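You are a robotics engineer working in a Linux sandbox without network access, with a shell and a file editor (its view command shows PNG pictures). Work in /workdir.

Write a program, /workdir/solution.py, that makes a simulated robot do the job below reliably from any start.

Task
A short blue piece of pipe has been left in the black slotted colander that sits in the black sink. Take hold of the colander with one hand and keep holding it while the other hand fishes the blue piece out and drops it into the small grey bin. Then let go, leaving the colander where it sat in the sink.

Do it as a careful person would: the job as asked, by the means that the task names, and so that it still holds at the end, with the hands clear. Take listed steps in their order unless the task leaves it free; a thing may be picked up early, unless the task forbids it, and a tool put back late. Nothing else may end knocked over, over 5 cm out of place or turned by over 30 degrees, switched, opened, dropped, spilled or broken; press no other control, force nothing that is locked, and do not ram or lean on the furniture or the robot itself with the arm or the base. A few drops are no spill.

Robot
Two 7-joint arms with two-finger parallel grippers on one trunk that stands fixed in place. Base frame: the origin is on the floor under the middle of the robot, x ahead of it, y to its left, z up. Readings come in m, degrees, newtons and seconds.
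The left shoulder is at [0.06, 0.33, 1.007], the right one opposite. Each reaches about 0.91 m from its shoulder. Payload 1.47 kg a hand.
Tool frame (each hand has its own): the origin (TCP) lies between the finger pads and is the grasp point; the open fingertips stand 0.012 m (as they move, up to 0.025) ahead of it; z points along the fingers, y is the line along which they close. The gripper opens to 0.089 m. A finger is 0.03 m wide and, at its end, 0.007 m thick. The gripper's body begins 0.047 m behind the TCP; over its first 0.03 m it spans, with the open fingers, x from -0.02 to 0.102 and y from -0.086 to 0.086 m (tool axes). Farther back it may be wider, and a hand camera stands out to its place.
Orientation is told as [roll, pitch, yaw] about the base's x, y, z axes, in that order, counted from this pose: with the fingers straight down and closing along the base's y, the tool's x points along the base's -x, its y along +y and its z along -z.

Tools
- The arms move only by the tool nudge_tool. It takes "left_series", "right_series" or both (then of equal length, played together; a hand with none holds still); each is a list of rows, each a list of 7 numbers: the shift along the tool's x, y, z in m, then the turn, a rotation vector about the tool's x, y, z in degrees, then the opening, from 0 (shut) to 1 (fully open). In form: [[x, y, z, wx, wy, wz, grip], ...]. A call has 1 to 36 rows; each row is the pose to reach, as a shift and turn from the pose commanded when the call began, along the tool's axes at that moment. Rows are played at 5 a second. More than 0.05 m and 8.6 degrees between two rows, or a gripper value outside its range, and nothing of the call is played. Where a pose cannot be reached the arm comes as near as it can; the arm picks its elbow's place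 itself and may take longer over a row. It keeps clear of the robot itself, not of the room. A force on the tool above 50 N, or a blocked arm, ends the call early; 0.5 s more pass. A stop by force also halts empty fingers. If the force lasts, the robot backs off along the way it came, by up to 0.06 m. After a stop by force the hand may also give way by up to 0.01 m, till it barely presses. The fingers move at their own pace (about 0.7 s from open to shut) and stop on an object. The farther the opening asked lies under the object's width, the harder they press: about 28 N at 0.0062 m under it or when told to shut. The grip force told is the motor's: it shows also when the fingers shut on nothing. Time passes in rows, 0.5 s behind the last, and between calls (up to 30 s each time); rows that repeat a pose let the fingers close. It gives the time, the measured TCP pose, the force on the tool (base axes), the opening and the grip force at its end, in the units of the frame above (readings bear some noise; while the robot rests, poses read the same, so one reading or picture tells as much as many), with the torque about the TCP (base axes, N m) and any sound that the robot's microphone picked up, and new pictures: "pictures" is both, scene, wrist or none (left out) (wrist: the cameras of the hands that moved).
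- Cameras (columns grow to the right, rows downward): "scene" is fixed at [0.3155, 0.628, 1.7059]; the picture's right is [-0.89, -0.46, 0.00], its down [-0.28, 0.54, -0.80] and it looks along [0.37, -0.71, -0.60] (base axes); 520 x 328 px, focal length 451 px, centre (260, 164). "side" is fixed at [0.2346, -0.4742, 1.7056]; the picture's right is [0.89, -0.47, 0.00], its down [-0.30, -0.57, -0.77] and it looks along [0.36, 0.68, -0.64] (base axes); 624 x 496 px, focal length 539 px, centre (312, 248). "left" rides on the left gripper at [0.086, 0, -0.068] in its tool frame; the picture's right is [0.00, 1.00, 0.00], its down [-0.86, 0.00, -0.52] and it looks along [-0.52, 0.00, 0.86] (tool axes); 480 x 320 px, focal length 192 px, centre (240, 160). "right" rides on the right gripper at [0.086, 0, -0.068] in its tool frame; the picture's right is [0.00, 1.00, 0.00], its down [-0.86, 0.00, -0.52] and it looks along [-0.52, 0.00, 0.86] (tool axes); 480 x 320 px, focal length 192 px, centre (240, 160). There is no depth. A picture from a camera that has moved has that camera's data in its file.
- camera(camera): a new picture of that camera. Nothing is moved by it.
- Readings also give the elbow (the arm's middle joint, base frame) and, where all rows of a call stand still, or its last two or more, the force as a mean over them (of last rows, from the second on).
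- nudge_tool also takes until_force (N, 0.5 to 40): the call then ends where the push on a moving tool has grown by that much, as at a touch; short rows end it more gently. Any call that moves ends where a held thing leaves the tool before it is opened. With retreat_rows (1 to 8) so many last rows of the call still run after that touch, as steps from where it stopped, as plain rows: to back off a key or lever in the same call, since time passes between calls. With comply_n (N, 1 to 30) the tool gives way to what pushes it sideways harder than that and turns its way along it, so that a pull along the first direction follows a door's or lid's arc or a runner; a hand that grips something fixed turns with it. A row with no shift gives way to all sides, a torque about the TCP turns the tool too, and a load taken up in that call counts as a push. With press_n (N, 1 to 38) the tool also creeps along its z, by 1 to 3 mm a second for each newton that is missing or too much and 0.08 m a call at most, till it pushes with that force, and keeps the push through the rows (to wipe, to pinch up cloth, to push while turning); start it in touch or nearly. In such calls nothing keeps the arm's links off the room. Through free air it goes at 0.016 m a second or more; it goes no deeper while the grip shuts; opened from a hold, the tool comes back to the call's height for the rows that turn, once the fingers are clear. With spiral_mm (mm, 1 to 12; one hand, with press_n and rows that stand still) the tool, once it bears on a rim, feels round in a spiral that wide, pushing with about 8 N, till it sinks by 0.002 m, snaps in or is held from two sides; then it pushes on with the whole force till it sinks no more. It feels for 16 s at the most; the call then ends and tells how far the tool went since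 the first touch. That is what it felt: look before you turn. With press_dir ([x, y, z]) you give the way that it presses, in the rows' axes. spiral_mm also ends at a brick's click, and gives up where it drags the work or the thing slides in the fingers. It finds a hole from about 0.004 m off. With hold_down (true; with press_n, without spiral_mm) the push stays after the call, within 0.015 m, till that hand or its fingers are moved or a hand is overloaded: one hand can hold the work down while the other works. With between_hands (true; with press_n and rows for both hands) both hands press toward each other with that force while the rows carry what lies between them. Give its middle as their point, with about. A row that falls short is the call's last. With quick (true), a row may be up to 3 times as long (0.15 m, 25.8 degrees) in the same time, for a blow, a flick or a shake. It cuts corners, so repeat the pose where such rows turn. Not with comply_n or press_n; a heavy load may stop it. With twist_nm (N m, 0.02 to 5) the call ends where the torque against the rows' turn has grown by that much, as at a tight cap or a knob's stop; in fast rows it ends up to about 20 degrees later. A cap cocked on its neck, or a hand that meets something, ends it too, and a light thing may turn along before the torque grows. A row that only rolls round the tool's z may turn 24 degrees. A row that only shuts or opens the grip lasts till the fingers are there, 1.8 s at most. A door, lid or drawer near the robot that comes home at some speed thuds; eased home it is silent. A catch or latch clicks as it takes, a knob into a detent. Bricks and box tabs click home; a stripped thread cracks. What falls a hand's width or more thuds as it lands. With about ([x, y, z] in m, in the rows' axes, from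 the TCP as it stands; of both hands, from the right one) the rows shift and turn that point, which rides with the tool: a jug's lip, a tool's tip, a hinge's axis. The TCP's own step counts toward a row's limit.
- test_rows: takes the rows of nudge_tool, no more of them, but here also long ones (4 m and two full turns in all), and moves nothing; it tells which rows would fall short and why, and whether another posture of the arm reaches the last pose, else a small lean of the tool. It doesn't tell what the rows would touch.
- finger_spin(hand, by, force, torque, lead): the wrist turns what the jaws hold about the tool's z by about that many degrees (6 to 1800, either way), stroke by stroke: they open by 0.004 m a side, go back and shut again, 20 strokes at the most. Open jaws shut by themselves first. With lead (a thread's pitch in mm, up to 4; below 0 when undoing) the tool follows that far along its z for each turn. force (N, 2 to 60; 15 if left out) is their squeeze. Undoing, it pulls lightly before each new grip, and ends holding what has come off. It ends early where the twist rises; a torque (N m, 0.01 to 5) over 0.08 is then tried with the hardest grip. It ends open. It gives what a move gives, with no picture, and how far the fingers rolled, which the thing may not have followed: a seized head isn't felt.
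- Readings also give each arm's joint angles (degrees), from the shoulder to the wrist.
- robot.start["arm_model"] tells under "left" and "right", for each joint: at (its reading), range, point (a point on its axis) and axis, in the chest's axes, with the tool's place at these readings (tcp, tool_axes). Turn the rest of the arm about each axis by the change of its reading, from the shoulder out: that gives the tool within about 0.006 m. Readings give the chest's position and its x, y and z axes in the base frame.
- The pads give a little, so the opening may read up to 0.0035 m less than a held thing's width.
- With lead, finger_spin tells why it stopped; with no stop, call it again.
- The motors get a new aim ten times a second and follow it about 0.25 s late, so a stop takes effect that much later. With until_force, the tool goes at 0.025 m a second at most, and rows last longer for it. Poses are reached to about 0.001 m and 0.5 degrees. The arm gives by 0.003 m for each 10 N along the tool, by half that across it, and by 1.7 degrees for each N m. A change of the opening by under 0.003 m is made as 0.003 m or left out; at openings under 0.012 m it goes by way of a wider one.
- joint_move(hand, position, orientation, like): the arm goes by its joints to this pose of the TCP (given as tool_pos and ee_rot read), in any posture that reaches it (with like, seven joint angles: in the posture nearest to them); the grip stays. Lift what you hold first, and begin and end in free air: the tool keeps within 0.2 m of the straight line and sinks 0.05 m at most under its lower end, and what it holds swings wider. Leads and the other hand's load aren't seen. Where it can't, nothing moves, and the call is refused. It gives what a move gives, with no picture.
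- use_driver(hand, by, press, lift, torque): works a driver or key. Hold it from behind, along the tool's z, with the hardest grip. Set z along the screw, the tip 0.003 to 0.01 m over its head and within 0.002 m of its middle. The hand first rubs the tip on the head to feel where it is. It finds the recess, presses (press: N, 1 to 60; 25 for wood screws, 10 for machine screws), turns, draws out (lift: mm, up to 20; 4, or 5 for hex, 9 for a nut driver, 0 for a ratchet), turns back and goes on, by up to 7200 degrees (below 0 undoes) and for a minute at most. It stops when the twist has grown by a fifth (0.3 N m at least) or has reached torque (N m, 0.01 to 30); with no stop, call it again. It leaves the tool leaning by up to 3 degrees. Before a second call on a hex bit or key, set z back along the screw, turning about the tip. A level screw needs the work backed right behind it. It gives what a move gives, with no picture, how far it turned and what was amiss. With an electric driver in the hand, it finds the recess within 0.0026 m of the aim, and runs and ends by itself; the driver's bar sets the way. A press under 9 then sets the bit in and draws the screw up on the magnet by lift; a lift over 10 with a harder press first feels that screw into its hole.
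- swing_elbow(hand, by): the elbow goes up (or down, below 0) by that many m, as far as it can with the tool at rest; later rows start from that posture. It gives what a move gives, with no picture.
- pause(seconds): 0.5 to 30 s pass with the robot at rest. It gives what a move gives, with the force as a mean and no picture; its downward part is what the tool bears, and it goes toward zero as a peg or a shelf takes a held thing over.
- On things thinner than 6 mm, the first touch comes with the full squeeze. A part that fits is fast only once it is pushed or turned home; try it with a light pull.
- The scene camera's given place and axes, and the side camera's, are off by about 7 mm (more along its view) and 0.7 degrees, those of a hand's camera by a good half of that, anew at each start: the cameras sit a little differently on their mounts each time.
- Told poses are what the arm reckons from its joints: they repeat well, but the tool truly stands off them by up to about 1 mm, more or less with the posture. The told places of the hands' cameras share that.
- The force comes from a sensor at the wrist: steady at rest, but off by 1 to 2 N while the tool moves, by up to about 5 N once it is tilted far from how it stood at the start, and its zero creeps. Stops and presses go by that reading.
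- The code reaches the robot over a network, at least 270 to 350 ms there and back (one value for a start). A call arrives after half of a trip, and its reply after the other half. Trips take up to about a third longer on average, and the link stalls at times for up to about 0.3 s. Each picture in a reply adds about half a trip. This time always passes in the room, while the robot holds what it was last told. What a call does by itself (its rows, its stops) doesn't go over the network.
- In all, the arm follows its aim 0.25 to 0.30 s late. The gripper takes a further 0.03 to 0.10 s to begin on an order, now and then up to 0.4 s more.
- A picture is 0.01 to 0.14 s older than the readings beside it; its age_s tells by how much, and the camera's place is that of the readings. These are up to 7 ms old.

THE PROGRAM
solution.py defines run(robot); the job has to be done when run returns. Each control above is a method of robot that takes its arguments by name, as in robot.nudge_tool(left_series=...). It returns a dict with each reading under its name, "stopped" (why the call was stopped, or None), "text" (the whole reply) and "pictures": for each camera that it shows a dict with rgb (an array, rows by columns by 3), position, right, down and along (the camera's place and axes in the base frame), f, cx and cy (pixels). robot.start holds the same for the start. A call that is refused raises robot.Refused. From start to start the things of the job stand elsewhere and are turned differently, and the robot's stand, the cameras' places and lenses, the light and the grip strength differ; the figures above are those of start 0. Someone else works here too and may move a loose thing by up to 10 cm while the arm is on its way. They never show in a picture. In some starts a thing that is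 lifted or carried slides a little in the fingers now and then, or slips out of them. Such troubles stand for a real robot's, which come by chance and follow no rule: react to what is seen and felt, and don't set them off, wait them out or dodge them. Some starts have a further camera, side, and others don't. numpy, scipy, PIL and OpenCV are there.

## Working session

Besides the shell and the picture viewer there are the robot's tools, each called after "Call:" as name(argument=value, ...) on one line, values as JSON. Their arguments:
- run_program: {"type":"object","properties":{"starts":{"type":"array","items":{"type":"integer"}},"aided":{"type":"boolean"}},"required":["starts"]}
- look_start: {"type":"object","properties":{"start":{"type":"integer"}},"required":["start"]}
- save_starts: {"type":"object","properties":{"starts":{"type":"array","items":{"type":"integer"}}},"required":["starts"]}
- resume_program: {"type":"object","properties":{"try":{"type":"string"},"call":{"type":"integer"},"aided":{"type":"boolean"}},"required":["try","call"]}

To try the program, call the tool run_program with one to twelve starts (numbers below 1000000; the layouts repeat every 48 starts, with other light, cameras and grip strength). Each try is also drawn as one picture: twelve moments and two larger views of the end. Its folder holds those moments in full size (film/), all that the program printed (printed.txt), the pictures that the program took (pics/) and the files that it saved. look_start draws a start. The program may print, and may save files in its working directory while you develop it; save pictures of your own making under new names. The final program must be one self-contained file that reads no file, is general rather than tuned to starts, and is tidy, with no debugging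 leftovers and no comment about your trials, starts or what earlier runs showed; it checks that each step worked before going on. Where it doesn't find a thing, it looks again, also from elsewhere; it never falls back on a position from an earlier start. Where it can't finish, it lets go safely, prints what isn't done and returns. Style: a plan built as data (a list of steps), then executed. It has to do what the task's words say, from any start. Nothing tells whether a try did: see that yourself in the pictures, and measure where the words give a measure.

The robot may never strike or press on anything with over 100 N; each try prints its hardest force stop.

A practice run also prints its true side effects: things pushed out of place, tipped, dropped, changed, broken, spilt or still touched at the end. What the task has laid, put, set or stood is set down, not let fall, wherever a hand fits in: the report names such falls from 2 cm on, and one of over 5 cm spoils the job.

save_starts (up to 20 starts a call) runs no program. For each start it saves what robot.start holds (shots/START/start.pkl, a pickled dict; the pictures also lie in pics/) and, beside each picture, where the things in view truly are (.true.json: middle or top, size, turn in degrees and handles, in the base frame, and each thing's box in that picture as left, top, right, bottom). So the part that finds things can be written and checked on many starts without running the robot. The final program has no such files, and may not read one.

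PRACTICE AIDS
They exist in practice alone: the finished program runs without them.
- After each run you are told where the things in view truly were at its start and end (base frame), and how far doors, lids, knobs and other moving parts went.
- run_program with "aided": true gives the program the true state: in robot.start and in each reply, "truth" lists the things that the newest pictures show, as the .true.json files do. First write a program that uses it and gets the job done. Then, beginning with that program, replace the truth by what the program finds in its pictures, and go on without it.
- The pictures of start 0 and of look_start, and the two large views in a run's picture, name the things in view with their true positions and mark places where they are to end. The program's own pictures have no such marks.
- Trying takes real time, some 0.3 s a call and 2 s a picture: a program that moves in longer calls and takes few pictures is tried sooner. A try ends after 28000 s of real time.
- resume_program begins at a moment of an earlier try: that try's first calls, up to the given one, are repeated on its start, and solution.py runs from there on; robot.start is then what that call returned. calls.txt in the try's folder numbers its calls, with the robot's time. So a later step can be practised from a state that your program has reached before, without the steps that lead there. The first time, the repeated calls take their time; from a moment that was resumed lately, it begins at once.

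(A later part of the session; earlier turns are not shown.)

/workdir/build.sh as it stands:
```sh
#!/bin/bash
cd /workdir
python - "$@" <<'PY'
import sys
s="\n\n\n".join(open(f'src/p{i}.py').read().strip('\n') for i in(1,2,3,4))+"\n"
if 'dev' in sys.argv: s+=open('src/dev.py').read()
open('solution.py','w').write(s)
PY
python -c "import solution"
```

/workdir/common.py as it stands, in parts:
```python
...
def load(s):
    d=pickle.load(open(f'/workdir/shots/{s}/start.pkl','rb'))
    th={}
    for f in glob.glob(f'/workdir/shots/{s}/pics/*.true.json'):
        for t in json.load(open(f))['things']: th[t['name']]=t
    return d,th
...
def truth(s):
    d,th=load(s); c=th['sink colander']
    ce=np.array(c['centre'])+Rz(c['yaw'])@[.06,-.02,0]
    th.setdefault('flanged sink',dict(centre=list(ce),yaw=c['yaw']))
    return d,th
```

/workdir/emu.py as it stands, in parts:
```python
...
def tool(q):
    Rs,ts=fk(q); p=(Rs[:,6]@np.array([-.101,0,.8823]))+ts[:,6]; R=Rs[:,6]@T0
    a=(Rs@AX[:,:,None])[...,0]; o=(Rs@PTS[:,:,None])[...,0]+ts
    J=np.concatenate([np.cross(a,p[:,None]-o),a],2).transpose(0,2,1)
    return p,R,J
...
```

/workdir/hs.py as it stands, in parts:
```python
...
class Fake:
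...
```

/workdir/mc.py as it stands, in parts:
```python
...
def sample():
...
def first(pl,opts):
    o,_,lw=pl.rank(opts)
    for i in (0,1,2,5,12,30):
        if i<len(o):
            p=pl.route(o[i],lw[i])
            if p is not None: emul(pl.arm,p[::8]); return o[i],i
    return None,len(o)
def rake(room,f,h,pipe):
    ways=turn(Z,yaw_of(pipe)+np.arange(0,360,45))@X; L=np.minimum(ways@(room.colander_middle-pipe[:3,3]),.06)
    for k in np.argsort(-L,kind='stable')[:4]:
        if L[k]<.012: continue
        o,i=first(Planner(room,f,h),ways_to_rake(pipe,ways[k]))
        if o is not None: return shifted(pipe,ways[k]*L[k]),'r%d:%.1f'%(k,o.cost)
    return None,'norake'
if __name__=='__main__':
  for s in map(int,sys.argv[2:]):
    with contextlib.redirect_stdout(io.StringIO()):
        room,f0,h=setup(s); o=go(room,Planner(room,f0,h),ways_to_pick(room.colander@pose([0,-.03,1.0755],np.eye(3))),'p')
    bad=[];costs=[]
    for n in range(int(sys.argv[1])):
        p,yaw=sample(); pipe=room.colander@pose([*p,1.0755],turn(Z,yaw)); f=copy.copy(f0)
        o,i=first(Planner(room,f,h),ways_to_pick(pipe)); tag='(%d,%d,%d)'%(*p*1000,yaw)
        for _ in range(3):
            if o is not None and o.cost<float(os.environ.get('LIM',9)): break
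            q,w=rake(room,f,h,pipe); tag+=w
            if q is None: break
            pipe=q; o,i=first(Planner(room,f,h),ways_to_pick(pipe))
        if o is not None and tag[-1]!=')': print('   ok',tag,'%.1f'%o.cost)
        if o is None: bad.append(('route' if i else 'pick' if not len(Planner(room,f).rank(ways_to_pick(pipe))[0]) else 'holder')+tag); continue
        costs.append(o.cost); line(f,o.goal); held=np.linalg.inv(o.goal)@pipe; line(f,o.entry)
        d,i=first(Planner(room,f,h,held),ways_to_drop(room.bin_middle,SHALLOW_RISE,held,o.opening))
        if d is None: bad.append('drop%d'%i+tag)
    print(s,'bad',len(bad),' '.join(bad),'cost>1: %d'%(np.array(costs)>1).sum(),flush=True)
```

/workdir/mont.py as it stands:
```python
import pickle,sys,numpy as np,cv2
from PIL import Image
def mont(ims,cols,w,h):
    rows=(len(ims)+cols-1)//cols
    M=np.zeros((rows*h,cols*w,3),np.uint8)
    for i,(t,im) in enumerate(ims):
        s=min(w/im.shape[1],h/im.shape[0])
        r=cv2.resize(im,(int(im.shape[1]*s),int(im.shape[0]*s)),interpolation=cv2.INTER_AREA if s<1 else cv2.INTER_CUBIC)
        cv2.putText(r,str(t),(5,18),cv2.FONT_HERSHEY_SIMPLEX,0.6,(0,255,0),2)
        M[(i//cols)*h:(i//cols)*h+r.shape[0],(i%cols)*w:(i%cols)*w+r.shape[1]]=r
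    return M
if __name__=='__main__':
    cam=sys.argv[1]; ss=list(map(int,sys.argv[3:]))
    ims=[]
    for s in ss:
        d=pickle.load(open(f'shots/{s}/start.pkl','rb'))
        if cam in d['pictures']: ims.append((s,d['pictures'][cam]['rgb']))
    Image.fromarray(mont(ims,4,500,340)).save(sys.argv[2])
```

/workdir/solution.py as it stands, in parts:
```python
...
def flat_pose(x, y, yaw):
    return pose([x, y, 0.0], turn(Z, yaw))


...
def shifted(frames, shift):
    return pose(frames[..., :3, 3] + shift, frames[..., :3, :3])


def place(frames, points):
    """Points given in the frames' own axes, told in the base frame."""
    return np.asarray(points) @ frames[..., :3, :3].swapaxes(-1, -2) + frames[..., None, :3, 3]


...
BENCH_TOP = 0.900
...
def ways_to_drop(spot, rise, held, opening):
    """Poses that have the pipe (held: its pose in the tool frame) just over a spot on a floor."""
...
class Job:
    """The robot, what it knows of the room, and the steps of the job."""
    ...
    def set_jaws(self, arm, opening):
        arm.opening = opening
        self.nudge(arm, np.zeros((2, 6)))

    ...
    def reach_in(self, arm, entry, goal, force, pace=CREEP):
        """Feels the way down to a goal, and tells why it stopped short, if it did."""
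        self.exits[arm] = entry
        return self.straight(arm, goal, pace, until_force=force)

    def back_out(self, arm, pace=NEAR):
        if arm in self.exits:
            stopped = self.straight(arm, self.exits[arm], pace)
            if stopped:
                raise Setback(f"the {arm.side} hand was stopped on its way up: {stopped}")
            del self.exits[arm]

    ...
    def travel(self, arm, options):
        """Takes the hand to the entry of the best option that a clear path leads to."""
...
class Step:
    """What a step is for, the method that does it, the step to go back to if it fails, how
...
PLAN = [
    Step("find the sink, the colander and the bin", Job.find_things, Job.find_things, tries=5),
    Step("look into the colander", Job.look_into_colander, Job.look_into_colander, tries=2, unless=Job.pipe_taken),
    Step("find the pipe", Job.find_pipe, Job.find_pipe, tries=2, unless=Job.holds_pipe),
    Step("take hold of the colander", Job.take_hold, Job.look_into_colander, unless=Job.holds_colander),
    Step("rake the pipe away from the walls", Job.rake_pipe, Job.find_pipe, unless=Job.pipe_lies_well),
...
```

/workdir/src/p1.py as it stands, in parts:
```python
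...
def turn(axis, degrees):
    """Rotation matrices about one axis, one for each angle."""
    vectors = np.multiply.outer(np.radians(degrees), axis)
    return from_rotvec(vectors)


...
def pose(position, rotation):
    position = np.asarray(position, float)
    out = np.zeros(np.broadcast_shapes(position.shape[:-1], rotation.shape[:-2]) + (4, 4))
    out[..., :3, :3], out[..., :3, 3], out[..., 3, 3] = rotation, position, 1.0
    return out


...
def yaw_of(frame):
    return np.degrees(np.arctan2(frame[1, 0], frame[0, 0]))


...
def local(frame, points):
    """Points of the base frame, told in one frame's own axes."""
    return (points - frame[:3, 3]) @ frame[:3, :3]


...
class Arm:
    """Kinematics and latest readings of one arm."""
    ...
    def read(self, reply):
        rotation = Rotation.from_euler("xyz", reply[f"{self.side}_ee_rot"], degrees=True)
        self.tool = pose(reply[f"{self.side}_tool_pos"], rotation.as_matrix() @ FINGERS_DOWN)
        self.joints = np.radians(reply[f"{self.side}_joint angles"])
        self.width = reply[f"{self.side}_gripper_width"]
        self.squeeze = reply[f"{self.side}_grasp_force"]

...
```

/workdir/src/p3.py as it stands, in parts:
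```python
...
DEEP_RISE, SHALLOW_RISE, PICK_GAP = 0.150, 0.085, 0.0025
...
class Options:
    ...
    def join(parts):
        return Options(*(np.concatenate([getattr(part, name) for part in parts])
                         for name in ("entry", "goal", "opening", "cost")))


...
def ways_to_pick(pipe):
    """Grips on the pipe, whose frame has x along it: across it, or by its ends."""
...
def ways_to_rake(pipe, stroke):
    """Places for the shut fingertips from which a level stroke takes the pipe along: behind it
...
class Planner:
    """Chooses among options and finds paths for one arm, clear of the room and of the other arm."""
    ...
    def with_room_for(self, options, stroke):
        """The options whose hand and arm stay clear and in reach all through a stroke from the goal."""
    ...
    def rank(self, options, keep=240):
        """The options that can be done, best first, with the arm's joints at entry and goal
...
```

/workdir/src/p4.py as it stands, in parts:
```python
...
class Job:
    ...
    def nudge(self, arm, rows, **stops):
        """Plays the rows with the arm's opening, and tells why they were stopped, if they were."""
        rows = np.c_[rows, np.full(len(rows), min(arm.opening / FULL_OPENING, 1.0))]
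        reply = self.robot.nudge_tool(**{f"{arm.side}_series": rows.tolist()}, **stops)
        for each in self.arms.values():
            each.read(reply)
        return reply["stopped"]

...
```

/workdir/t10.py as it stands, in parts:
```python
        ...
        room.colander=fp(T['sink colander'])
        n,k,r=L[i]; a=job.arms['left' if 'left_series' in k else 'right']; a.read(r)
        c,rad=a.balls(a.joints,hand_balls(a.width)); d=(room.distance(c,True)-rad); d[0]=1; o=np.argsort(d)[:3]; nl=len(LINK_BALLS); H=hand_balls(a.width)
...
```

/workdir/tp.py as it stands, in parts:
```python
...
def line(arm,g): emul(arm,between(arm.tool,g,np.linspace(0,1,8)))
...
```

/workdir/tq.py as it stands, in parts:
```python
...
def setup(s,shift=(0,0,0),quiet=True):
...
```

Call:
run_program(starts=[16,8,23,33,29,12], aided=true)

```text
start 16: the program ran to its end; ended at 188 s after 79 calls; force stops 0; side effects: none; picture: runs/016_start16/film.png
truly, at the start (base frame, m): sink colander middle [0.693, 0.113, 1.122], turned 135.0 degrees; pipe offcut middle [0.714, 0.134, 1.076], turned 135.0 degrees; parts bin middle [0.501, -0.029, 0.925], turned 15.0 degrees; flanged sink middle [0.665, 0.17, 1.097], turned 135.0 degrees
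truly, at the end (base frame, m): sink colander middle [0.694, 0.112, 1.122], turned 135.0 degrees; pipe offcut middle [0.501, -0.022, 0.915], turned 18.0 degrees; parts bin middle [0.501, -0.029, 0.925], turned 15.0 degrees; flanged sink middle [0.665, 0.17, 1.097], turned 135.0 degrees; sink bowl middle [0.661, 0.173, 0.977], turned 135.0 degrees; foam packing block middle [0.711, 0.3, 1.111]
target 84 53 7 1.4612108315753927
  stop@19 stopped in row 14 (left hand): the force on the tool changed by as muc [0.7345, 0.1143, 1.1046]
 pushed to [ 83. -11.] yaw 7 col [0.694, 0.112] call 24
  stop@28 stopped in row 17 (left hand): the force on the tool changed by as muc [0.65, 0.1965, 1.0999]
 pushed to [77. 39.] yaw 6 col [0.694, 0.112] call 33
 pushed to [80. 11.] yaw 6 col [0.694, 0.112] call 42
lies well True call 42
  stop@46 stopped in row 17 (left hand): the force on the tool changed by as muc [0.643, 0.1537, 1.1111]
  raked to [28. -3.] yaw 11 col [0.694, 0.112] call 51
Done: the pipe is in the bin and the colander is where it sat.
calls 79 time 186.4

start 8: the program ran to its end; ended at 224 s after 91 calls; force stops 0; side effects: none; picture: runs/016_start8/film.png
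truly, at the start (base frame, m): sink colander middle [0.62, -0.26, 1.122], turned 90.0 degrees; pipe offcut middle [0.65, -0.26, 1.076], turned 90.0 degrees; parts bin middle [0.379, 0.012, 0.925], turned -3.0 degrees; flanged sink middle [0.64, -0.2, 1.097], turned 90.0 degrees
truly, at the end (base frame, m): sink colander middle [0.622, -0.26, 1.122], turned 90.0 degrees; pipe offcut middle [0.381, 0.016, 0.915], turned -179.0 degrees; parts bin middle [0.379, 0.012, 0.925], turned -3.0 degrees; flanged sink middle [0.64, -0.2, 1.097], turned 90.0 degrees; foam packing block middle [0.765, -0.14, 1.111]; sink bowl middle [0.64, -0.195, 0.977], turned 90.0 degrees; drain kit carton middle [0.7, 0.084, 0.957], turned 90.0 degrees
target -83 -68 -31 9.0
 pushed to [-82. -30.] yaw 15 col [0.622, -0.26] call 27
 pushed to [-76. -64.] yaw 8 col [0.622, -0.26] call 36
lies well False call 36
  stop@41 stopped in row 17 (right hand): the force on the tool changed by as mu [0.6831, -0.3289, 1.1149]
  raked to [-22. -60.] yaw 8 col [0.622, -0.26] call 46
  stop@50 stopped in row 17 (right hand): the force on the tool changed by as mu [0.6836, -0.2936, 1.1153]
  raked to [  6. -55.] yaw 8 col [0.622, -0.26] call 55
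  stop@59 stopped in row 12 (right hand): the force on the tool changed by as mu [0.686, -0.252, 1.112]
  raked to [ 4. -3.] yaw 3 col [0.622, -0.26] call 64
Done: the pipe is in the bin and the colander is where it sat.
calls 91 time 221.9

start 23: the program ran to its end; ended at 194 s after 82 calls; force stops 0; side effects: none; picture: runs/016_start23/film.png
truly, at the start (base frame, m): sink colander middle [0.693, 0.113, 1.122], turned 135.0 degrees; pipe offcut middle [0.714, 0.134, 1.076], turned 135.0 degrees; parts bin middle [0.421, 0.033, 0.925], turned -93.0 degrees; flanged sink middle [0.665, 0.17, 1.097], turned 135.0 degrees
truly, at the end (base frame, m): sink colander middle [0.691, 0.111, 1.122], turned 137.0 degrees; pipe offcut middle [0.417, 0.043, 0.915], turned -11.0 degrees; parts bin middle [0.421, 0.033, 0.925], turned -93.0 degrees; flanged sink middle [0.665, 0.17, 1.097], turned 135.0 degrees; foam packing block middle [0.711, 0.3, 1.111]; sink bowl middle [0.661, 0.173, 0.977], turned 135.0 degrees; drain kit carton middle [0.506, 0.413, 0.957], turned 135.0 degrees
target 77 -67 48 9.0
 pushed to [ 74. -29.] yaw -1 col [0.69, 0.111] call 29
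  stop@33 stopped in row 14 (left hand): the force on the tool changed by as muc [0.6397, 0.1692, 1.1045]
 pushed to [ 73. -67.] yaw -3 col [0.69, 0.111] call 38
lies well False call 38
  stop@42 stopped in row 17 (left hand): the force on the tool changed by as muc [0.6883, 0.1972, 1.1131]
  raked to [ 53. -67.] yaw 23 col [0.691, 0.111] call 47
  stop@51 stopped in row 18 (left hand): the force on the tool changed by as muc [0.6806, 0.1993, 1.1138]
  raked to [ 43. -76.] yaw 23 col [0.691, 0.111] call 56
Done: the pipe is in the bin and the colander is where it sat.
calls 82 time 191.9

start 33: the program ran to its end; ended at 186 s after 83 calls; force stops 0; side effects: none; picture: runs/016_start33/film.png
truly, at the start (base frame, m): sink colander middle [0.693, 0.113, 1.122], turned 135.0 degrees; pipe offcut middle [0.714, 0.134, 1.076], turned 135.0 degrees; parts bin middle [0.513, -0.079, 0.925], turned -44.0 degrees
truly, at the end (base frame, m): sink colander middle [0.692, 0.113, 1.122], turned 135.0 degrees; pipe offcut middle [0.519, -0.078, 0.915], turned -180.0 degrees; parts bin middle [0.513, -0.079, 0.925], turned -44.0 degrees; flanged sink middle [0.665, 0.17, 1.097], turned 135.0 degrees; foam packing block middle [0.711, 0.3, 1.111]; sink bowl middle [0.661, 0.173, 0.977], turned 135.0 degrees
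target 84 53 7 1.4615573739285184
  stop@19 stopped in row 12 (left hand): the force on the tool changed by as muc [0.7246, 0.1438, 1.1108]
 pushed to [ -0. -30.] yaw 1 col [0.692, 0.113] call 24
  stop@28 stopped in row 13 (left hand): the force on the tool changed by as muc [0.7241, 0.1442, 1.1091]
 pushed to [1. 2.] yaw -2 col [0.692, 0.113] call 33
 pushed to [69. 26.] yaw 36 col [0.692, 0.113] call 47
lies well True call 47
  stop@51 stopped in row 17 (left hand): the force on the tool changed by as muc [0.6304, 0.1447, 1.1133]
  raked to [30. -9.] yaw 35 col [0.693, 0.113] call 56
Done: the pipe is in the bin and the colander is where it sat.
calls 83 time 183.9

start 29: the program ran to its end; ended at 263 s after 105 calls; force stops 0; side effects: none; picture: runs/016_start29/film.png
truly, at the start (base frame, m): sink colander middle [0.67, -0.31, 1.122], turned 90.0 degrees; pipe offcut middle [0.7, -0.31, 1.076], turned 90.0 degrees; parts bin middle [0.416, 0.067, 0.925], turned -83.0 degrees; flanged sink middle [0.69, -0.25, 1.097], turned 90.0 degrees
truly, at the end (base frame, m): sink colander middle [0.667, -0.31, 1.122], turned 90.0 degrees; pipe offcut middle [0.42, 0.084, 0.915], turned 75.0 degrees; parts bin middle [0.416, 0.067, 0.925], turned -83.0 degrees; flanged sink middle [0.69, -0.25, 1.097], turned 90.0 degrees; foam packing block middle [0.815, -0.19, 1.111]; sink bowl middle [0.69, -0.245, 0.977], turned 90.0 degrees; drain kit carton middle [0.75, 0.034, 0.957], turned 90.0 degrees
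target 84 53 7 9.0
 pushed to [ 1. 40.] yaw -2 col [0.667, -0.31] call 25
  stop@29 stopped in row 12 (right hand): the force on the tool changed by as mu [0.6284, -0.3415, 1.1083]
 pushed to [78. 33.] yaw -1 col [0.667, -0.31] call 34
  stop@38 stopped in row 18 (right hand): the force on the tool changed by as mu [0.6524, -0.2345, 1.1004]
 pushed to [79. 49.] yaw -1 col [0.667, -0.31] call 43
lies well False call 43
  stop@47 stopped in row 17 (right hand): the force on the tool changed by as mu [0.6129, -0.2431, 1.1144]
  raked to [52. 38.] yaw 2 col [0.667, -0.31] call 52
  stop@56 stopped in row 17 (right hand): the force on the tool changed by as mu [0.6255, -0.2576, 1.1144]
  raked to [ 2. 33.] yaw 2 col [0.667, -0.31] call 61
  raked to [-87.  25.] yaw 2 col [0.667, -0.31] call 70
Could not grip the pipe: it is not where it was.
Done: the pipe is in the bin and the colander is where it sat.
calls 105 time 260.5

start 12: the program ran to its end; ended at 207 s after 85 calls; force stops 0; side effects: none; picture: runs/016_start12/film.png
truly, at the start (base frame, m): sink colander middle [0.67, -0.21, 1.122], turned 90.0 degrees; pipe offcut middle [0.7, -0.21, 1.076], turned 90.0 degrees; parts bin middle [0.413, -0.247, 0.925], turned 91.0 degrees; flanged sink middle [0.69, -0.15, 1.097], turned 90.0 degrees
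truly, at the end (base frame, m): sink colander middle [0.669, -0.21, 1.122], turned 90.0 degrees; pipe offcut middle [0.417, -0.242, 0.915], turned 5.0 degrees; parts bin middle [0.413, -0.247, 0.925], turned 91.0 degrees; flanged sink middle [0.69, -0.15, 1.097], turned 90.0 degrees; foam packing block middle [0.815, -0.09, 1.111]; sink bowl middle [0.69, -0.145, 0.977], turned 90.0 degrees; drain kit carton middle [0.75, 0.134, 0.957], turned 90.0 degrees
target -79 70 -1 9.0
 pushed to [ 3. 12.] yaw -8 col [0.67, -0.21] call 25
 pushed to [-85.  16.] yaw 11 col [0.67, -0.21] call 34
  stop@38 stopped in row 12 (right hand): the force on the tool changed by as mu [0.6681, -0.2923, 1.109]
 pushed to [-79.  22.] yaw 11 col [0.669, -0.21] call 43
lies well True call 43
  stop@47 stopped in row 17 (right hand): the force on the tool changed by as mu [0.6446, -0.2883, 1.1121]
  raked to [-31.  44.] yaw 12 col [0.669, -0.21] call 52
  stop@56 stopped in row 11 (right hand): the force on the tool changed by as mu [0.6262, -0.2736, 1.1123]
  raked to [-9. 49.] yaw 13 col [0.669, -0.21] call 61
Done: the pipe is in the bin and the colander is where it sat.
calls 85 time 205.4
```

```bash
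cd /workdir && cat > t11.py <<'E'
from hs import *
for f in sorted(glob.glob('runs/009*/log.pkl')+glob.glob('runs/01*/log.pkl')):
    L=pickle.load(open(f,'rb')); R=Fake(); R.start=L[0][2]
    arms={h:Arm(h,R.start) for h in('left','right')}; T={}
    prev=None; out=[]
    for i,(n,k,r) in enumerate(L):
        T.update({t['name']:t for t in r.get('truth') or []})
        if n!='nudge_tool': continue
        a=arms['left' if 'left_series' in k else 'right']; w0=a.width; s0=a.squeeze; a.read(r)
        t=T.get('pipe offcut')
        slipped='left the tool' in (r['stopped'] or '')
        if a.squeeze>5 and a.width>.012 or slipped:
            p=local(a.tool,np.array(t['centre']))*1000
            out.append((i,round(a.width*1000,1),a.squeeze,p.round().astype(int).tolist(),'SLIP z=%.3f'%a.tool[2,3] if slipped else ''))
    d=[np.linalg.norm(np.subtract(b[3],a_[3])) for a_,b in zip(out,out[1:]) if b[0]-a_[0]<5]
    if any(o[4] for o in out) or max(d,default=0)>3: print(f.split('/')[1],*out,sep='\n   ')
E
python t11.py
```

```text
009_start0
   (22, 21.6, 28.0, [-5, 0, 21], '')
   (23, 0.0, 15.9, [-35, 0, 88], 'SLIP z=1.170')
   (32, 21.6, 28.8, [1, 0, 20], '')
   (33, 0.0, 22.6, [-22, -5, 88], 'SLIP z=1.166')
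   (42, 21.6, 27.4, [-1, 0, 19], '')
   (43, 0.0, 22.8, [-29, -2, 107], 'SLIP z=1.186')
   (52, 21.2, 27.5, [1, 0, 18], '')
   (53, 21.2, 27.7, [1, 0, 19], '')
   (54, 21.2, 28.3, [1, 0, 17], '')
   (58, 21.2, 27.3, [1, 0, 17], '')
010_start19
   (22, 21.6, 27.8, [-9, 1, 19], '')
   (23, 21.6, 27.7, [-9, 0, 19], '')
   (24, 21.3, 27.9, [-8, 0, 21], '')
   (25, 21.3, 27.9, [-8, 0, 20], '')
   (29, 21.3, 27.9, [-7, -1, 23], '')
014_start47
   (59, 46.0, 28.6, [3, 1, 20], '')
   (60, 0.0, 21.7, [-29, 1, 103], 'SLIP z=1.182')
   (70, 47.3, 27.9, [-4, 2, 19], '')
   (71, 46.4, 26.7, [-3, 2, 21], '')
   (72, 46.4, 26.7, [-4, 0, 21], '')
   (73, 46.0, 25.3, [-6, 1, 24], '')
   (77, 46.0, 26.0, [-6, 2, 24], '')
015_start8
   (65, 48.3, 27.2, [-1, 0, 20], '')
   (66, 0.0, 21.4, [-23, 3, 73], 'SLIP z=1.153')
   (75, 48.3, 27.7, [1, 0, 21], '')
   (76, 48.3, 28.0, [0, 0, 21], '')
   (77, 46.4, 27.9, [2, 0, 21], '')
   (78, 46.4, 28.1, [2, 0, 21], '')
   (81, 46.4, 27.9, [1, 0, 20], '')
```

```bash
cd /workdir && cat > src/exp2.py <<'E'


import os
def _case(job):
    b = job.robot.start["truth"]; b = [t for t in b if t["name"] == "parts bin"][0]["centre"]
    return CASES.get((round(b[0], 2), round(b[1], 2)), CASES.get("x"))
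def _once(job, name):
    seen = job.__dict__.setdefault("_seen", set())
    if _case(job)[0] != name or name in seen: return False
    seen.add(name); print("inject", _case(job)); return True
def _a(self):
    if _once(self, "colander"): self.room.colander = self.room.colander @ flat_pose(*_case(self)[1])
def _b(self):
    arm, room = self.fisher, self.room
    if _once(self, "bin"): room.bin = shifted(room.bin @ flat_pose(0, 0, 40), room.sink[:3, 0] * _case(self)[1])
    if _once(self, "holder"):
        self.set_jaws(self.holder, .02); self.holder.opening = 0
    if _once(self, "lose"):
        spot = _case(self)[1]
        spot = place(room.sink, [spot])[0] if len(spot) == 3 else np.r_[room.bin[:2, 3] + room.sink[:2, 0] * spot[0], BENCH_TOP]
        o = self.travel(arm, ways_to_drop(spot + .01 * Z, .14 if spot[2] < 1.1 and spot[2] > 1 else .085, self.load, self.release_opening))
        self.reach_in(arm, o.entry, o.goal, 6); self.set_jaws(arm, self.release_opening); self.back_out(arm); self.set_jaws(arm, 0.0)
        t = self.robot.truth["pipe offcut"]; print("pipe at", local(room.sink, np.array(t["centre"])).round(3), "call", self.robot.n)
PLAN.insert(7, Step("b", _b, Job.find_pipe, tries=2))
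PLAN.insert(3, Step("a", _a, _a, tries=1))
E
python - <<'E'
import sys; sys.path.insert(0,'/workdir')
from common import truth
C={2:("bin",.08),3:("colander",(.03,.01,6)),5:("lose",(.14,.03,1.061)),7:("lose",(.13,)),9:("lose",(.1,.177,1.14)),10:("holder",),16:("lose",(.15,.06,1.061)),23:("bin",-.09)}
out={}
for s,c in C.items():
    b=truth(s)[1]['parts bin']['centre']; out[(round(b[0],2),round(b[1],2))]=c
open('/workdir/src/exp2.py','a').write("CASES = %r\n"%out); print(out)
E
./build.sh dev && cat src/exp2.py >> solution.py && python -c "import solution"
```

```text
{(0.38, -0.05): ('bin', 0.08), (0.39, -0.15): ('colander', (0.03, 0.01, 6)), (0.37, -0.26): ('lose', (0.14, 0.03, 1.061)), (0.42, -0.23): ('lose', (0.13,)), (0.37, -0.14): ('lose', (0.1, 0.177, 1.14)), (0.42, -0.17): ('holder',), (0.5, -0.03): ('lose', (0.15, 0.06, 1.061)), (0.42, 0.03): ('bin', -0.09)}
```

Call:
run_program(starts=[2,3,5,7,9,10,16,23], aided=true)

```text
start 2: the program ran to its end; ended at 113 s after 54 calls; force stops 0; side effects: none; picture: runs/017_start2/film.png
truly, at the start (base frame, m): sink colander middle [0.62, -0.26, 1.122], turned 90.0 degrees; pipe offcut middle [0.65, -0.26, 1.076], turned 90.0 degrees; parts bin middle [0.384, -0.049, 0.925], turned 67.0 degrees; flanged sink middle [0.64, -0.2, 1.097], turned 90.0 degrees
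truly, at the end (base frame, m): sink colander middle [0.619, -0.26, 1.122], turned 90.0 degrees; pipe offcut middle [0.389, -0.047, 0.915], turned 117.0 degrees; parts bin middle [0.384, -0.049, 0.925], turned 67.0 degrees; flanged sink middle [0.64, -0.2, 1.097], turned 90.0 degrees; foam packing block middle [0.765, -0.14, 1.111]; sink bowl middle [0.64, -0.195, 0.977], turned 90.0 degrees; drain kit carton middle [0.7, 0.084, 0.957], turned 90.0 degrees
  MOVED pipe offcut 79mm to [  68.   10. 1076.] yaw 10 call 20
Could not grip the pipe: it is not where it was.
inject ('bin', 0.08)
Could not carry the pipe to the bin: the bin is not where it was.
  MOVED pipe offcut 21mm to [212. 230. 915.] yaw 27 call 43
Done: the pipe is in the bin and the colander is where it sat.
calls 54 time 111.0

start 3: the program ran to its end; ended at 110 s after 49 calls; force stops 0; side effects: none; picture: runs/017_start3/film.png
truly, at the start (base frame, m): sink colander middle [0.62, -0.26, 1.122], turned 90.0 degrees; pipe offcut middle [0.65, -0.26, 1.076], turned 90.0 degrees; parts bin middle [0.389, -0.153, 0.925], turned -159.0 degrees; flanged sink middle [0.64, -0.2, 1.097], turned 90.0 degrees
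truly, at the end (base frame, m): sink colander middle [0.618, -0.26, 1.122], turned 90.0 degrees; pipe offcut middle [0.381, -0.162, 0.915], turned 153.0 degrees; parts bin middle [0.389, -0.153, 0.925], turned -159.0 degrees; flanged sink middle [0.64, -0.2, 1.097], turned 90.0 degrees; foam packing block middle [0.765, -0.14, 1.111]; sink bowl middle [0.64, -0.195, 0.977], turned 90.0 degrees
inject ('colander', (0.03, 0.01, 6))
Could not take hold of the colander: it is not where it was.
Done: the pipe is in the bin and the colander is where it sat.
calls 49 time 108.4

start 5: the program ran to its end; ended at 106 s after 50 calls; force stops 0; side effects: none; picture: runs/017_start5/film.png
truly, at the start (base frame, m): sink colander middle [0.62, -0.26, 1.122], turned 90.0 degrees; pipe offcut middle [0.65, -0.26, 1.076], turned 90.0 degrees; parts bin middle [0.373, -0.256, 0.925], turned -107.0 degrees; flanged sink middle [0.64, -0.2, 1.097], turned 90.0 degrees
truly, at the end (base frame, m): sink colander middle [0.62, -0.263, 1.122], turned 90.0 degrees; pipe offcut middle [0.367, -0.26, 0.915], turned -122.0 degrees; parts bin middle [0.373, -0.256, 0.925], turned -107.0 degrees; flanged sink middle [0.64, -0.2, 1.097], turned 90.0 degrees; foam packing block middle [0.765, -0.14, 1.111]; sink bowl middle [0.64, -0.195, 0.977], turned 90.0 degrees
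  MOVED pipe offcut 89mm to [ -84.  -57. 1076.] yaw 2 call 20
Could not grip the pipe: the fingers missed it.
inject ('lose', (0.14, 0.03, 1.061))
Could not b: the right hand has no clear way there.
Done: the pipe is in the bin and the colander is where it sat.
calls 50 time 104.6

start 7: the program ran to its end; ended at 153 s after 68 calls; force stops 0; side effects: none; picture: runs/017_start7/film.png
truly, at the start (base frame, m): sink colander middle [0.67, -0.26, 1.122], turned 90.0 degrees; pipe offcut middle [0.7, -0.26, 1.076], turned 90.0 degrees; parts bin middle [0.421, -0.23, 0.925], turned -101.0 degrees
truly, at the end (base frame, m): sink colander middle [0.671, -0.26, 1.122], turned 90.0 degrees; pipe offcut middle [0.42, -0.23, 0.915], turned 105.0 degrees; parts bin middle [0.421, -0.23, 0.925], turned -101.0 degrees; flanged sink middle [0.69, -0.2, 1.097], turned 90.0 degrees; foam packing block middle [0.815, -0.14, 1.111]; sink bowl middle [0.69, -0.195, 0.977], turned 90.0 degrees
inject ('lose', (0.13,))
pipe at [0.096 0.265 0.911] call 31
Could not carry the pipe to the bin: the pipe slipped out of the fingers.
  MOVED pipe offcut 91mm to [214. 178. 911.] yaw 68 call 38
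Could not grip the pipe: it is not where it was.
Done: the pipe is in the bin and the colander is where it sat.
calls 68 time 151.0

start 9: the program ran to its end; ended at 105 s after 48 calls; force stops 0; side effects: none; picture: runs/017_start9/film.png
truly, at the start (base frame, m): sink colander middle [0.62, -0.26, 1.122], turned 90.0 degrees; pipe offcut middle [0.65, -0.26, 1.076], turned 90.0 degrees; parts bin middle [0.372, -0.14, 0.925], turned 169.0 degrees; flanged sink middle [0.64, -0.2, 1.097], turned 90.0 degrees
truly, at the end (base frame, m): sink colander middle [0.622, -0.258, 1.122], turned 91.0 degrees; pipe offcut middle [0.558, -0.027, 1.072], turned -29.0 degrees; parts bin middle [0.372, -0.14, 0.925], turned 169.0 degrees; flanged sink middle [0.64, -0.2, 1.097], turned 90.0 degrees; foam packing block middle [0.765, -0.14, 1.111]; sink bowl middle [0.64, -0.195, 0.977], turned 90.0 degrees; drain kit carton middle [0.7, 0.084, 0.957], turned 90.0 degrees
inject ('lose', (0.1, 0.177, 1.14))
  MOVED pipe offcut 33mm to [ 234.   59. 1072.] yaw 60 call 28
pipe at [0.173 0.081 1.072] call 29
Could not carry the pipe to the bin: the pipe slipped out of the fingers.
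Could not grip the pipe: the right hand has no clear way there.
Could not grip the pipe: the right hand has no clear way there.
Could not grip the pipe: the right hand has no clear way there.
Could not grip the pipe: the right hand has no clear way there.
Could not grip the pipe: the right hand has no clear way there.
Could not grip the pipe: the right hand has no clear way there.
Could not grip the pipe: the right hand has no clear way there.
Could not grip the pipe: the right hand has no clear way there.
Could not grip the pipe: the right hand has no clear way there.
Could not grip the pipe: the right hand has no clear way there.
Not done: grip the pipe; lift the pipe out; b; carry the pipe to the bin; drop the pipe into the bin; let go of the colander; move the hands clear; confirm that the pipe is in the bin; confirm that the colander is in its place.
calls 48 time 105.0

start 10: the program ran to its end; ended at 117 s after 53 calls; force stops 0; side effects: none; picture: runs/017_start10/film.png
truly, at the start (base frame, m): sink colander middle [0.67, -0.21, 1.122], turned 90.0 degrees; pipe offcut middle [0.7, -0.21, 1.076], turned 90.0 degrees; parts bin middle [0.418, -0.172, 0.925], turned -29.0 degrees
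truly, at the end (base frame, m): sink colander middle [0.671, -0.21, 1.122], turned 90.0 degrees; pipe offcut middle [0.42, -0.169, 0.915], turned 120.0 degrees; parts bin middle [0.418, -0.172, 0.925], turned -29.0 degrees; flanged sink middle [0.69, -0.15, 1.097], turned 90.0 degrees; foam packing block middle [0.815, -0.09, 1.111]; sink bowl middle [0.69, -0.145, 0.977], turned 90.0 degrees
inject ('holder',)
  MOVED pipe offcut 365mm to [  61.  265. 1007.] yaw 30 call 26
Could not carry the pipe to the bin: the colander slipped out of the fingers.
Done: the pipe is in the bin and the colander is where it sat.
calls 53 time 115.8

start 16: the program ran to its end; ended at 139 s after 64 calls; force stops 0; side effects: none; picture: runs/017_start16/film.png
truly, at the start (base frame, m): sink colander middle [0.693, 0.113, 1.122], turned 135.0 degrees; pipe offcut middle [0.714, 0.134, 1.076], turned 135.0 degrees; parts bin middle [0.501, -0.029, 0.925], turned 15.0 degrees; flanged sink middle [0.665, 0.17, 1.097], turned 135.0 degrees
truly, at the end (base frame, m): sink colander middle [0.694, 0.112, 1.122], turned 135.0 degrees; pipe offcut middle [0.514, -0.02, 0.915], turned 15.0 degrees; parts bin middle [0.501, -0.029, 0.925], turned 15.0 degrees; flanged sink middle [0.665, 0.17, 1.097], turned 135.0 degrees; sink bowl middle [0.661, 0.173, 0.977], turned 135.0 degrees; foam packing block middle [0.711, 0.3, 1.111]
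inject ('lose', (0.15, 0.06, 1.061))
pipe at [0.15  0.055 1.072] call 29
Could not carry the pipe to the bin: the pipe slipped out of the fingers.
Done: the pipe is in the bin and the colander is where it sat.
calls 64 time 137.4

start 23: the program ran to its end; ended at 100 s after 52 calls; force stops 0; side effects: none; picture: runs/017_start23/film.png
truly, at the start (base frame, m): sink colander middle [0.693, 0.113, 1.122], turned 135.0 degrees; pipe offcut middle [0.714, 0.134, 1.076], turned 135.0 degrees; parts bin middle [0.421, 0.033, 0.925], turned -93.0 degrees; flanged sink middle [0.665, 0.17, 1.097], turned 135.0 degrees
truly, at the end (base frame, m): sink colander middle [0.691, 0.111, 1.122], turned 136.0 degrees; pipe offcut middle [0.441, 0.04, 0.915], turned -169.0 degrees; parts bin middle [0.421, 0.033, 0.925], turned -93.0 degrees; flanged sink middle [0.665, 0.17, 1.097], turned 135.0 degrees; foam packing block middle [0.711, 0.3, 1.111]; sink bowl middle [0.661, 0.173, 0.977], turned 135.0 degrees; drain kit carton middle [0.506, 0.413, 0.957], turned 135.0 degrees
  MOVED pipe offcut 74mm to [  60.  -74. 1076.] yaw -34 call 19
Could not grip the pipe: it is not where it was.
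inject ('bin', -0.09)
Could not carry the pipe to the bin: the bin is not where it was.
Done: the pipe is in the bin and the colander is where it sat.
calls 52 time 97.9
```

```bash
cd /workdir && python - <<'E'
s=open('mc.py').read()
s=s[:s.index("def rake(")]+'''def rake(room,f,h,pipe):
    ways=turn(Z,yaw_of(pipe)+np.arange(0,360,90))@X; L=np.minimum(ways@(room.colander_middle-pipe[:3,3]),.055)
    for k in (k for k in (0,2,1,3) if L[k]>.02):
        st=ways[k]*L[k]; O=Planner(room,f,h).with_room_for(ways_to_rake(pipe,st),st)
        if len(O):
            o,i=first(Planner(room,f,h),O)
            if o is None: return None,'noroute'
            return shifted(pipe,st*.85),'r%d'%k
    return None,'norake'
if __name__=='__main__':
  for s in map(int,sys.argv[2:]):
    with contextlib.redirect_stdout(io.StringIO()):
        room,f0,h=setup(s); o=go(room,Planner(room,f0,h),ways_to_pick(room.colander@pose([0,-.03,1.0755],np.eye(3))),'p')
    bad=[];costs=[];raked=0
    for n in range(int(sys.argv[1])):
        p,yaw=sample(); pipe=room.colander@pose([*p,1.0755],turn(Z,yaw)); f=copy.copy(f0); tag='(%d,%d,%d)'%(*p*1000,yaw)
        for _ in range(3):
            if Planner(room,f,h).rank(ways_to_pick(pipe))[0].cost.min(initial=9)<1.2: break
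            q,w=rake(room,f,h,pipe); tag+=w
            if q is None: break
            pipe=q
        raked+=tag[-1]!=')'
        o,i=first(Planner(room,f,h),ways_to_pick(pipe))
        if o is None: bad.append(('route' if i else 'pick' if not len(Planner(room,f).rank(ways_to_pick(pipe))[0]) else 'holder')+tag); continue
        costs.append(o.cost); line(f,o.goal); held=np.linalg.inv(o.goal)@pipe; line(f,o.entry)
        d,i=first(Planner(room,f,h,held),ways_to_drop(room.bin_middle,SHALLOW_RISE,held,o.opening))
        if d is None: bad.append('drop%d'%i+tag)
    print(s,'raked',raked,'bad',len(bad),' '.join(bad),'cost>1.2: %d'%(np.array(costs)>1.2).sum(),flush=True)
'''
open('mc.py','w').write(s)
E
export OMP_NUM_THREADS=1 OPENBLAS_NUM_THREADS=1; (timeout 560 python mc.py 40 44 0 1 > /tmp/a.txt 2>&1 &  timeout 560 python mc.py 40 29 40 3 > /tmp/b.txt 2>&1; wait); cat /tmp/a.txt /tmp/b.txt
```

```text
44 raked 20 bad 10 pick(75,-76,0)norake pick(5,57,0)norake pick(52,70,-53)norake pick(-96,-1,30)norake pick(57,48,56)norake pick(64,35,40)norake pick(-90,-67,0)norake pick(-82,-62,0)norake pick(77,-58,0)norake pick(-66,44,59)norake cost>1.2: 2
0 raked 7 bad 3 pick(102,70,-51)norake pick(-79,73,35)norake pick(96,-60,50)norake cost>1.2: 0
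1 raked 2 bad 0  cost>1.2: 0
29 raked 3 bad 0  cost>1.2: 0
40 raked 5 bad 3 pick(102,70,-51)norake pick(-79,73,35)norake pick(96,-60,50)norake cost>1.2: 0
3 raked 2 bad 0  cost>1.2: 0
```

Call:
save_starts(starts=[1000,1001,1002,1003,1004,1005,1006,1007,1008,1009,1010,1011,1012,1013,1014,1015,1016,1017,1018,1019])

```text
shots/1000: start.pkl, pics/000_scene.true.json, pics/000_right.true.json, pics/000_left.true.json, pics/000_side.true.json
shots/1001: start.pkl, pics/000_scene.true.json, pics/000_right.true.json, pics/000_left.true.json, pics/000_side.true.json
shots/1002: start.pkl, pics/000_scene.true.json, pics/000_right.true.json, pics/000_left.true.json, pics/000_side.true.json
shots/1003: start.pkl, pics/000_scene.true.json, pics/000_right.true.json, pics/000_left.true.json, pics/000_side.true.json
shots/1004: start.pkl, pics/000_scene.true.json, pics/000_right.true.json, pics/000_left.true.json, pics/000_side.true.json
shots/1005: start.pkl, pics/000_scene.true.json, pics/000_right.true.json, pics/000_left.true.json, pics/000_side.true.json
shots/1006: start.pkl, pics/000_scene.true.json, pics/000_right.true.json, pics/000_left.true.json, pics/000_side.true.json
shots/1007: start.pkl, pics/000_scene.true.json, pics/000_right.true.json, pics/000_left.true.json, pics/000_side.true.json
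shots/1008: start.pkl, pics/000_scene.true.json, pics/000_right.true.json, pics/000_left.true.json, pics/000_side.true.json
shots/1009: start.pkl, pics/000_scene.true.json, pics/000_right.true.json, pics/000_left.true.json, pics/000_side.true.json
shots/1010: start.pkl, pics/000_scene.true.json, pics/000_right.true.json, pics/000_left.true.json, pics/000_side.true.json
shots/1011: start.pkl, pics/000_scene.true.json, pics/000_right.true.json, pics/000_left.true.json
shots/1012: start.pkl, pics/000_scene.true.json, pics/000_right.true.json, pics/000_left.true.json
shots/1013: start.pkl, pics/000_scene.true.json, pics/000_right.true.json, pics/000_left.true.json, pics/000_side.true.json
shots/1014: start.pkl, pics/000_scene.true.json, pics/000_right.true.json, pics/000_left.true.json, pics/000_side.true.json
shots/1015: start.pkl, pics/000_scene.true.json, pics/000_right.true.json, pics/000_left.true.json, pics/000_side.true.json
shots/1016: start.pkl, pics/000_scene.true.json, pics/000_right.true.json, pics/000_left.true.json, pics/000_side.true.json
shots/1017: start.pkl, pics/000_scene.true.json, pics/000_right.true.json, pics/000_left.true.json, pics/000_side.true.json
shots/1018: start.pkl, pics/000_scene.true.json, pics/000_right.true.json, pics/000_left.true.json, pics/000_side.true.json
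shots/1019: start.pkl, pics/000_scene.true.json, pics/000_right.true.json, pics/000_left.true.json, pics/000_side.true.json
```

```bash
cd /workdir && cat t3.py common.py
```

```text
# start pictures through the job's own finder
from hs import *
class F2:
    def __init__(s,d): s.start=d
    def camera(s,camera): return s.start
for s in map(int,sys.argv[1:]):
    d,th=load(s); job=Job(F2(d)); out=[]
    job.note=lambda n,F,sc: out.append('%s %s %.2f/%.2f'%(n,err(F,th[{'sink':'flanged sink','colander':'sink colander','bin':'parts bin'}[n]]),sc,LAST[1][0]))
    t=time.time()
    try: job.find_things()
    except Setback as e: out.append(str(e))
    print(s,' | '.join(out),'t %.1f'%(time.time()-t))
import pickle,json,glob,os,numpy as np
def load(s):
    d=pickle.load(open(f'/workdir/shots/{s}/start.pkl','rb'))
    th={}
    for f in glob.glob(f'/workdir/shots/{s}/pics/*.true.json'):
        for t in json.load(open(f))['things']: th[t['name']]=t
    return d,th
def proj(p,P):
    d=np.asarray(P,float)-p['position']
    z=d@p['along']
    return np.stack([p['cx']+p['f']*(d@p['right'])/z,p['cy']+p['f']*(d@p['down'])/z],-1)
def ray(p,u,v):
    r=np.array(p['along'])+(u-p['cx'])/p['f']*np.array(p['right'])+(v-p['cy'])/p['f']*np.array(p['down'])
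    return r/np.linalg.norm(r)
def onz(p,u,v,z):
    r=ray(p,u,v); return p['position']+r*(z-p['position'][2])/r[2]
def Rz(a):
    a=np.radians(a); return np.array([[np.cos(a),-np.sin(a),0],[np.sin(a),np.cos(a),0],[0,0,1]])
def roomcam(s,cam):
    d,th=load(s); p=dict(d['pictures'][cam]); c=th['sink colander']; R=Rz(c['yaw']); C=np.array(c['centre'][:2]+[0])
    p['position']=(p['position']-C)@R
    for k in('right','down','along'): p[k]=p[k]@R
    return p
def rectify(p,O,ex,ey,xr,yr,res):
    import cv2
    xs=np.arange(xr[0],xr[1],res); ys=np.arange(yr[0],yr[1],res)
    X,Y=np.meshgrid(xs,ys)
    P=np.array(O)+X[...,None]*np.array(ex)+Y[...,None]*np.array(ey)
    uv=proj(p,P).astype(np.float32)
    uv[((P-p['position'])@p['along'])<0.01]=-10
    return cv2.remap(p['rgb'],uv[...,0],uv[...,1],cv2.INTER_LINEAR)
def truth(s):
    d,th=load(s); c=th['sink colander']
    ce=np.array(c['centre'])+Rz(c['yaw'])@[.06,-.02,0]
    th.setdefault('flanged sink',dict(centre=list(ce),yaw=c['yaw']))
    return d,th
```

Call:
save_starts(starts=[1020,1021,1022,1023,1024,1025,1026,1027,1028,1029,1030,1031,1032,1033,1034,1035,1036,1037,1038,1039])

```text
shots/1020: start.pkl, pics/000_scene.true.json, pics/000_right.true.json, pics/000_left.true.json, pics/000_side.true.json
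shots/1021: start.pkl, pics/000_scene.true.json, pics/000_right.true.json, pics/000_left.true.json, pics/000_side.true.json
shots/1022: start.pkl, pics/000_scene.true.json, pics/000_right.true.json, pics/000_left.true.json, pics/000_side.true.json
shots/1023: start.pkl, pics/000_scene.true.json, pics/000_right.true.json, pics/000_left.true.json
shots/1024: start.pkl, pics/000_scene.true.json, pics/000_right.true.json, pics/000_left.true.json, pics/000_side.true.json
shots/1025: start.pkl, pics/000_scene.true.json, pics/000_right.true.json, pics/000_left.true.json, pics/000_side.true.json
shots/1026: start.pkl, pics/000_scene.true.json, pics/000_right.true.json, pics/000_left.true.json, pics/000_side.true.json
shots/1027: start.pkl, pics/000_scene.true.json, pics/000_right.true.json, pics/000_left.true.json, pics/000_side.true.json
shots/1028: start.pkl, pics/000_scene.true.json, pics/000_right.true.json, pics/000_left.true.json
shots/1029: start.pkl, pics/000_scene.true.json, pics/000_right.true.json, pics/000_left.true.json, pics/000_side.true.json
shots/1030: start.pkl, pics/000_scene.true.json, pics/000_right.true.json, pics/000_left.true.json
shots/1031: start.pkl, pics/000_scene.true.json, pics/000_right.true.json, pics/000_left.true.json, pics/000_side.true.json
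shots/1032: start.pkl, pics/000_scene.true.json, pics/000_right.true.json, pics/000_left.true.json, pics/000_side.true.json
shots/1033: start.pkl, pics/000_scene.true.json, pics/000_right.true.json, pics/000_left.true.json, pics/000_side.true.json
shots/1034: start.pkl, pics/000_scene.true.json, pics/000_right.true.json, pics/000_left.true.json, pics/000_side.true.json
shots/1035: start.pkl, pics/000_scene.true.json, pics/000_right.true.json, pics/000_left.true.json, pics/000_side.true.json
shots/1036: start.pkl, pics/000_scene.true.json, pics/000_right.true.json, pics/000_left.true.json, pics/000_side.true.json
shots/1037: start.pkl, pics/000_scene.true.json, pics/000_right.true.json, pics/000_left.true.json, pics/000_side.true.json
shots/1038: start.pkl, pics/000_scene.true.json, pics/000_right.true.json, pics/000_left.true.json, pics/000_side.true.json
shots/1039: start.pkl, pics/000_scene.true.json, pics/000_right.true.json, pics/000_left.true.json, pics/000_side.true.json
```

Call:
save_starts(starts=[1040,1041,1042,1043,1044,1045,1046,1047,1048,1049,1050,1051,1052,1053,1054,1055,1056,1057,1058,1059])

```text
shots/1040: start.pkl, pics/000_scene.true.json, pics/000_right.true.json, pics/000_left.true.json, pics/000_side.true.json
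shots/1041: start.pkl, pics/000_scene.true.json, pics/000_right.true.json, pics/000_left.true.json, pics/000_side.true.json
shots/1042: start.pkl, pics/000_scene.true.json, pics/000_right.true.json, pics/000_left.true.json
shots/1043: start.pkl, pics/000_scene.true.json, pics/000_right.true.json, pics/000_left.true.json, pics/000_side.true.json
shots/1044: start.pkl, pics/000_scene.true.json, pics/000_right.true.json, pics/000_left.true.json
shots/1045: start.pkl, pics/000_scene.true.json, pics/000_right.true.json, pics/000_left.true.json, pics/000_side.true.json
shots/1046: start.pkl, pics/000_scene.true.json, pics/000_right.true.json, pics/000_left.true.json, pics/000_side.true.json
shots/1047: start.pkl, pics/000_scene.true.json, pics/000_right.true.json, pics/000_left.true.json, pics/000_side.true.json
shots/1048: start.pkl, pics/000_scene.true.json, pics/000_right.true.json, pics/000_left.true.json
shots/1049: start.pkl, pics/000_scene.true.json, pics/000_right.true.json, pics/000_left.true.json
shots/1050: start.pkl, pics/000_scene.true.json, pics/000_right.true.json, pics/000_left.true.json, pics/000_side.true.json
shots/1051: start.pkl, pics/000_scene.true.json, pics/000_right.true.json, pics/000_left.true.json, pics/000_side.true.json
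shots/1052: start.pkl, pics/000_scene.true.json, pics/000_right.true.json, pics/000_left.true.json, pics/000_side.true.json
shots/1053: start.pkl, pics/000_scene.true.json, pics/000_right.true.json, pics/000_left.true.json, pics/000_side.true.json
shots/1054: start.pkl, pics/000_scene.true.json, pics/000_right.true.json, pics/000_left.true.json
shots/1055: start.pkl, pics/000_scene.true.json, pics/000_right.true.json, pics/000_left.true.json, pics/000_side.true.json
shots/1056: start.pkl, pics/000_scene.true.json, pics/000_right.true.json, pics/000_left.true.json, pics/000_side.true.json
shots/1057: start.pkl, pics/000_scene.true.json, pics/000_right.true.json, pics/000_left.true.json
shots/1058: start.pkl, pics/000_scene.true.json, pics/000_right.true.json, pics/000_left.true.json
shots/1059: start.pkl, pics/000_scene.true.json, pics/000_right.true.json, pics/000_left.true.json
```

Call:
save_starts(starts=[1060,1061,1062,1063,1064,1065,1066,1067,1068,1069,1070,1071,1072,1073,1074,1075,1076,1077,1078,1079])

```text
shots/1060: start.pkl, pics/000_scene.true.json, pics/000_right.true.json, pics/000_left.true.json
shots/1061: start.pkl, pics/000_scene.true.json, pics/000_right.true.json, pics/000_left.true.json, pics/000_side.true.json
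shots/1062: start.pkl, pics/000_scene.true.json, pics/000_right.true.json, pics/000_left.true.json, pics/000_side.true.json
shots/1063: start.pkl, pics/000_scene.true.json, pics/000_right.true.json, pics/000_left.true.json, pics/000_side.true.json
shots/1064: start.pkl, pics/000_scene.true.json, pics/000_right.true.json, pics/000_left.true.json, pics/000_side.true.json
shots/1065: start.pkl, pics/000_scene.true.json, pics/000_right.true.json, pics/000_left.true.json
shots/1066: start.pkl, pics/000_scene.true.json, pics/000_right.true.json, pics/000_left.true.json, pics/000_side.true.json
shots/1067: start.pkl, pics/000_scene.true.json, pics/000_right.true.json, pics/000_left.true.json, pics/000_side.true.json
shots/1068: start.pkl, pics/000_scene.true.json, pics/000_right.true.json, pics/000_left.true.json, pics/000_side.true.json
shots/1069: start.pkl, pics/000_scene.true.json, pics/000_right.true.json, pics/000_left.true.json, pics/000_side.true.json
shots/1070: start.pkl, pics/000_scene.true.json, pics/000_right.true.json, pics/000_left.true.json, pics/000_side.true.json
shots/1071: start.pkl, pics/000_scene.true.json, pics/000_right.true.json, pics/000_left.true.json, pics/000_side.true.json
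shots/1072: start.pkl, pics/000_scene.true.json, pics/000_right.true.json, pics/000_left.true.json, pics/000_side.true.json
shots/1073: start.pkl, pics/000_scene.true.json, pics/000_right.true.json, pics/000_left.true.json, pics/000_side.true.json
shots/1074: start.pkl, pics/000_scene.true.json, pics/000_right.true.json, pics/000_left.true.json, pics/000_side.true.json
shots/1075: start.pkl, pics/000_scene.true.json, pics/000_right.true.json, pics/000_left.true.json, pics/000_side.true.json
shots/1076: start.pkl, pics/000_scene.true.json, pics/000_right.true.json, pics/000_left.true.json, pics/000_side.true.json
shots/1077: start.pkl, pics/000_scene.true.json, pics/000_right.true.json, pics/000_left.true.json, pics/000_side.true.json
shots/1078: start.pkl, pics/000_scene.true.json, pics/000_right.true.json, pics/000_left.true.json, pics/000_side.true.json
shots/1079: start.pkl, pics/000_scene.true.json, pics/000_right.true.json, pics/000_left.true.json
```

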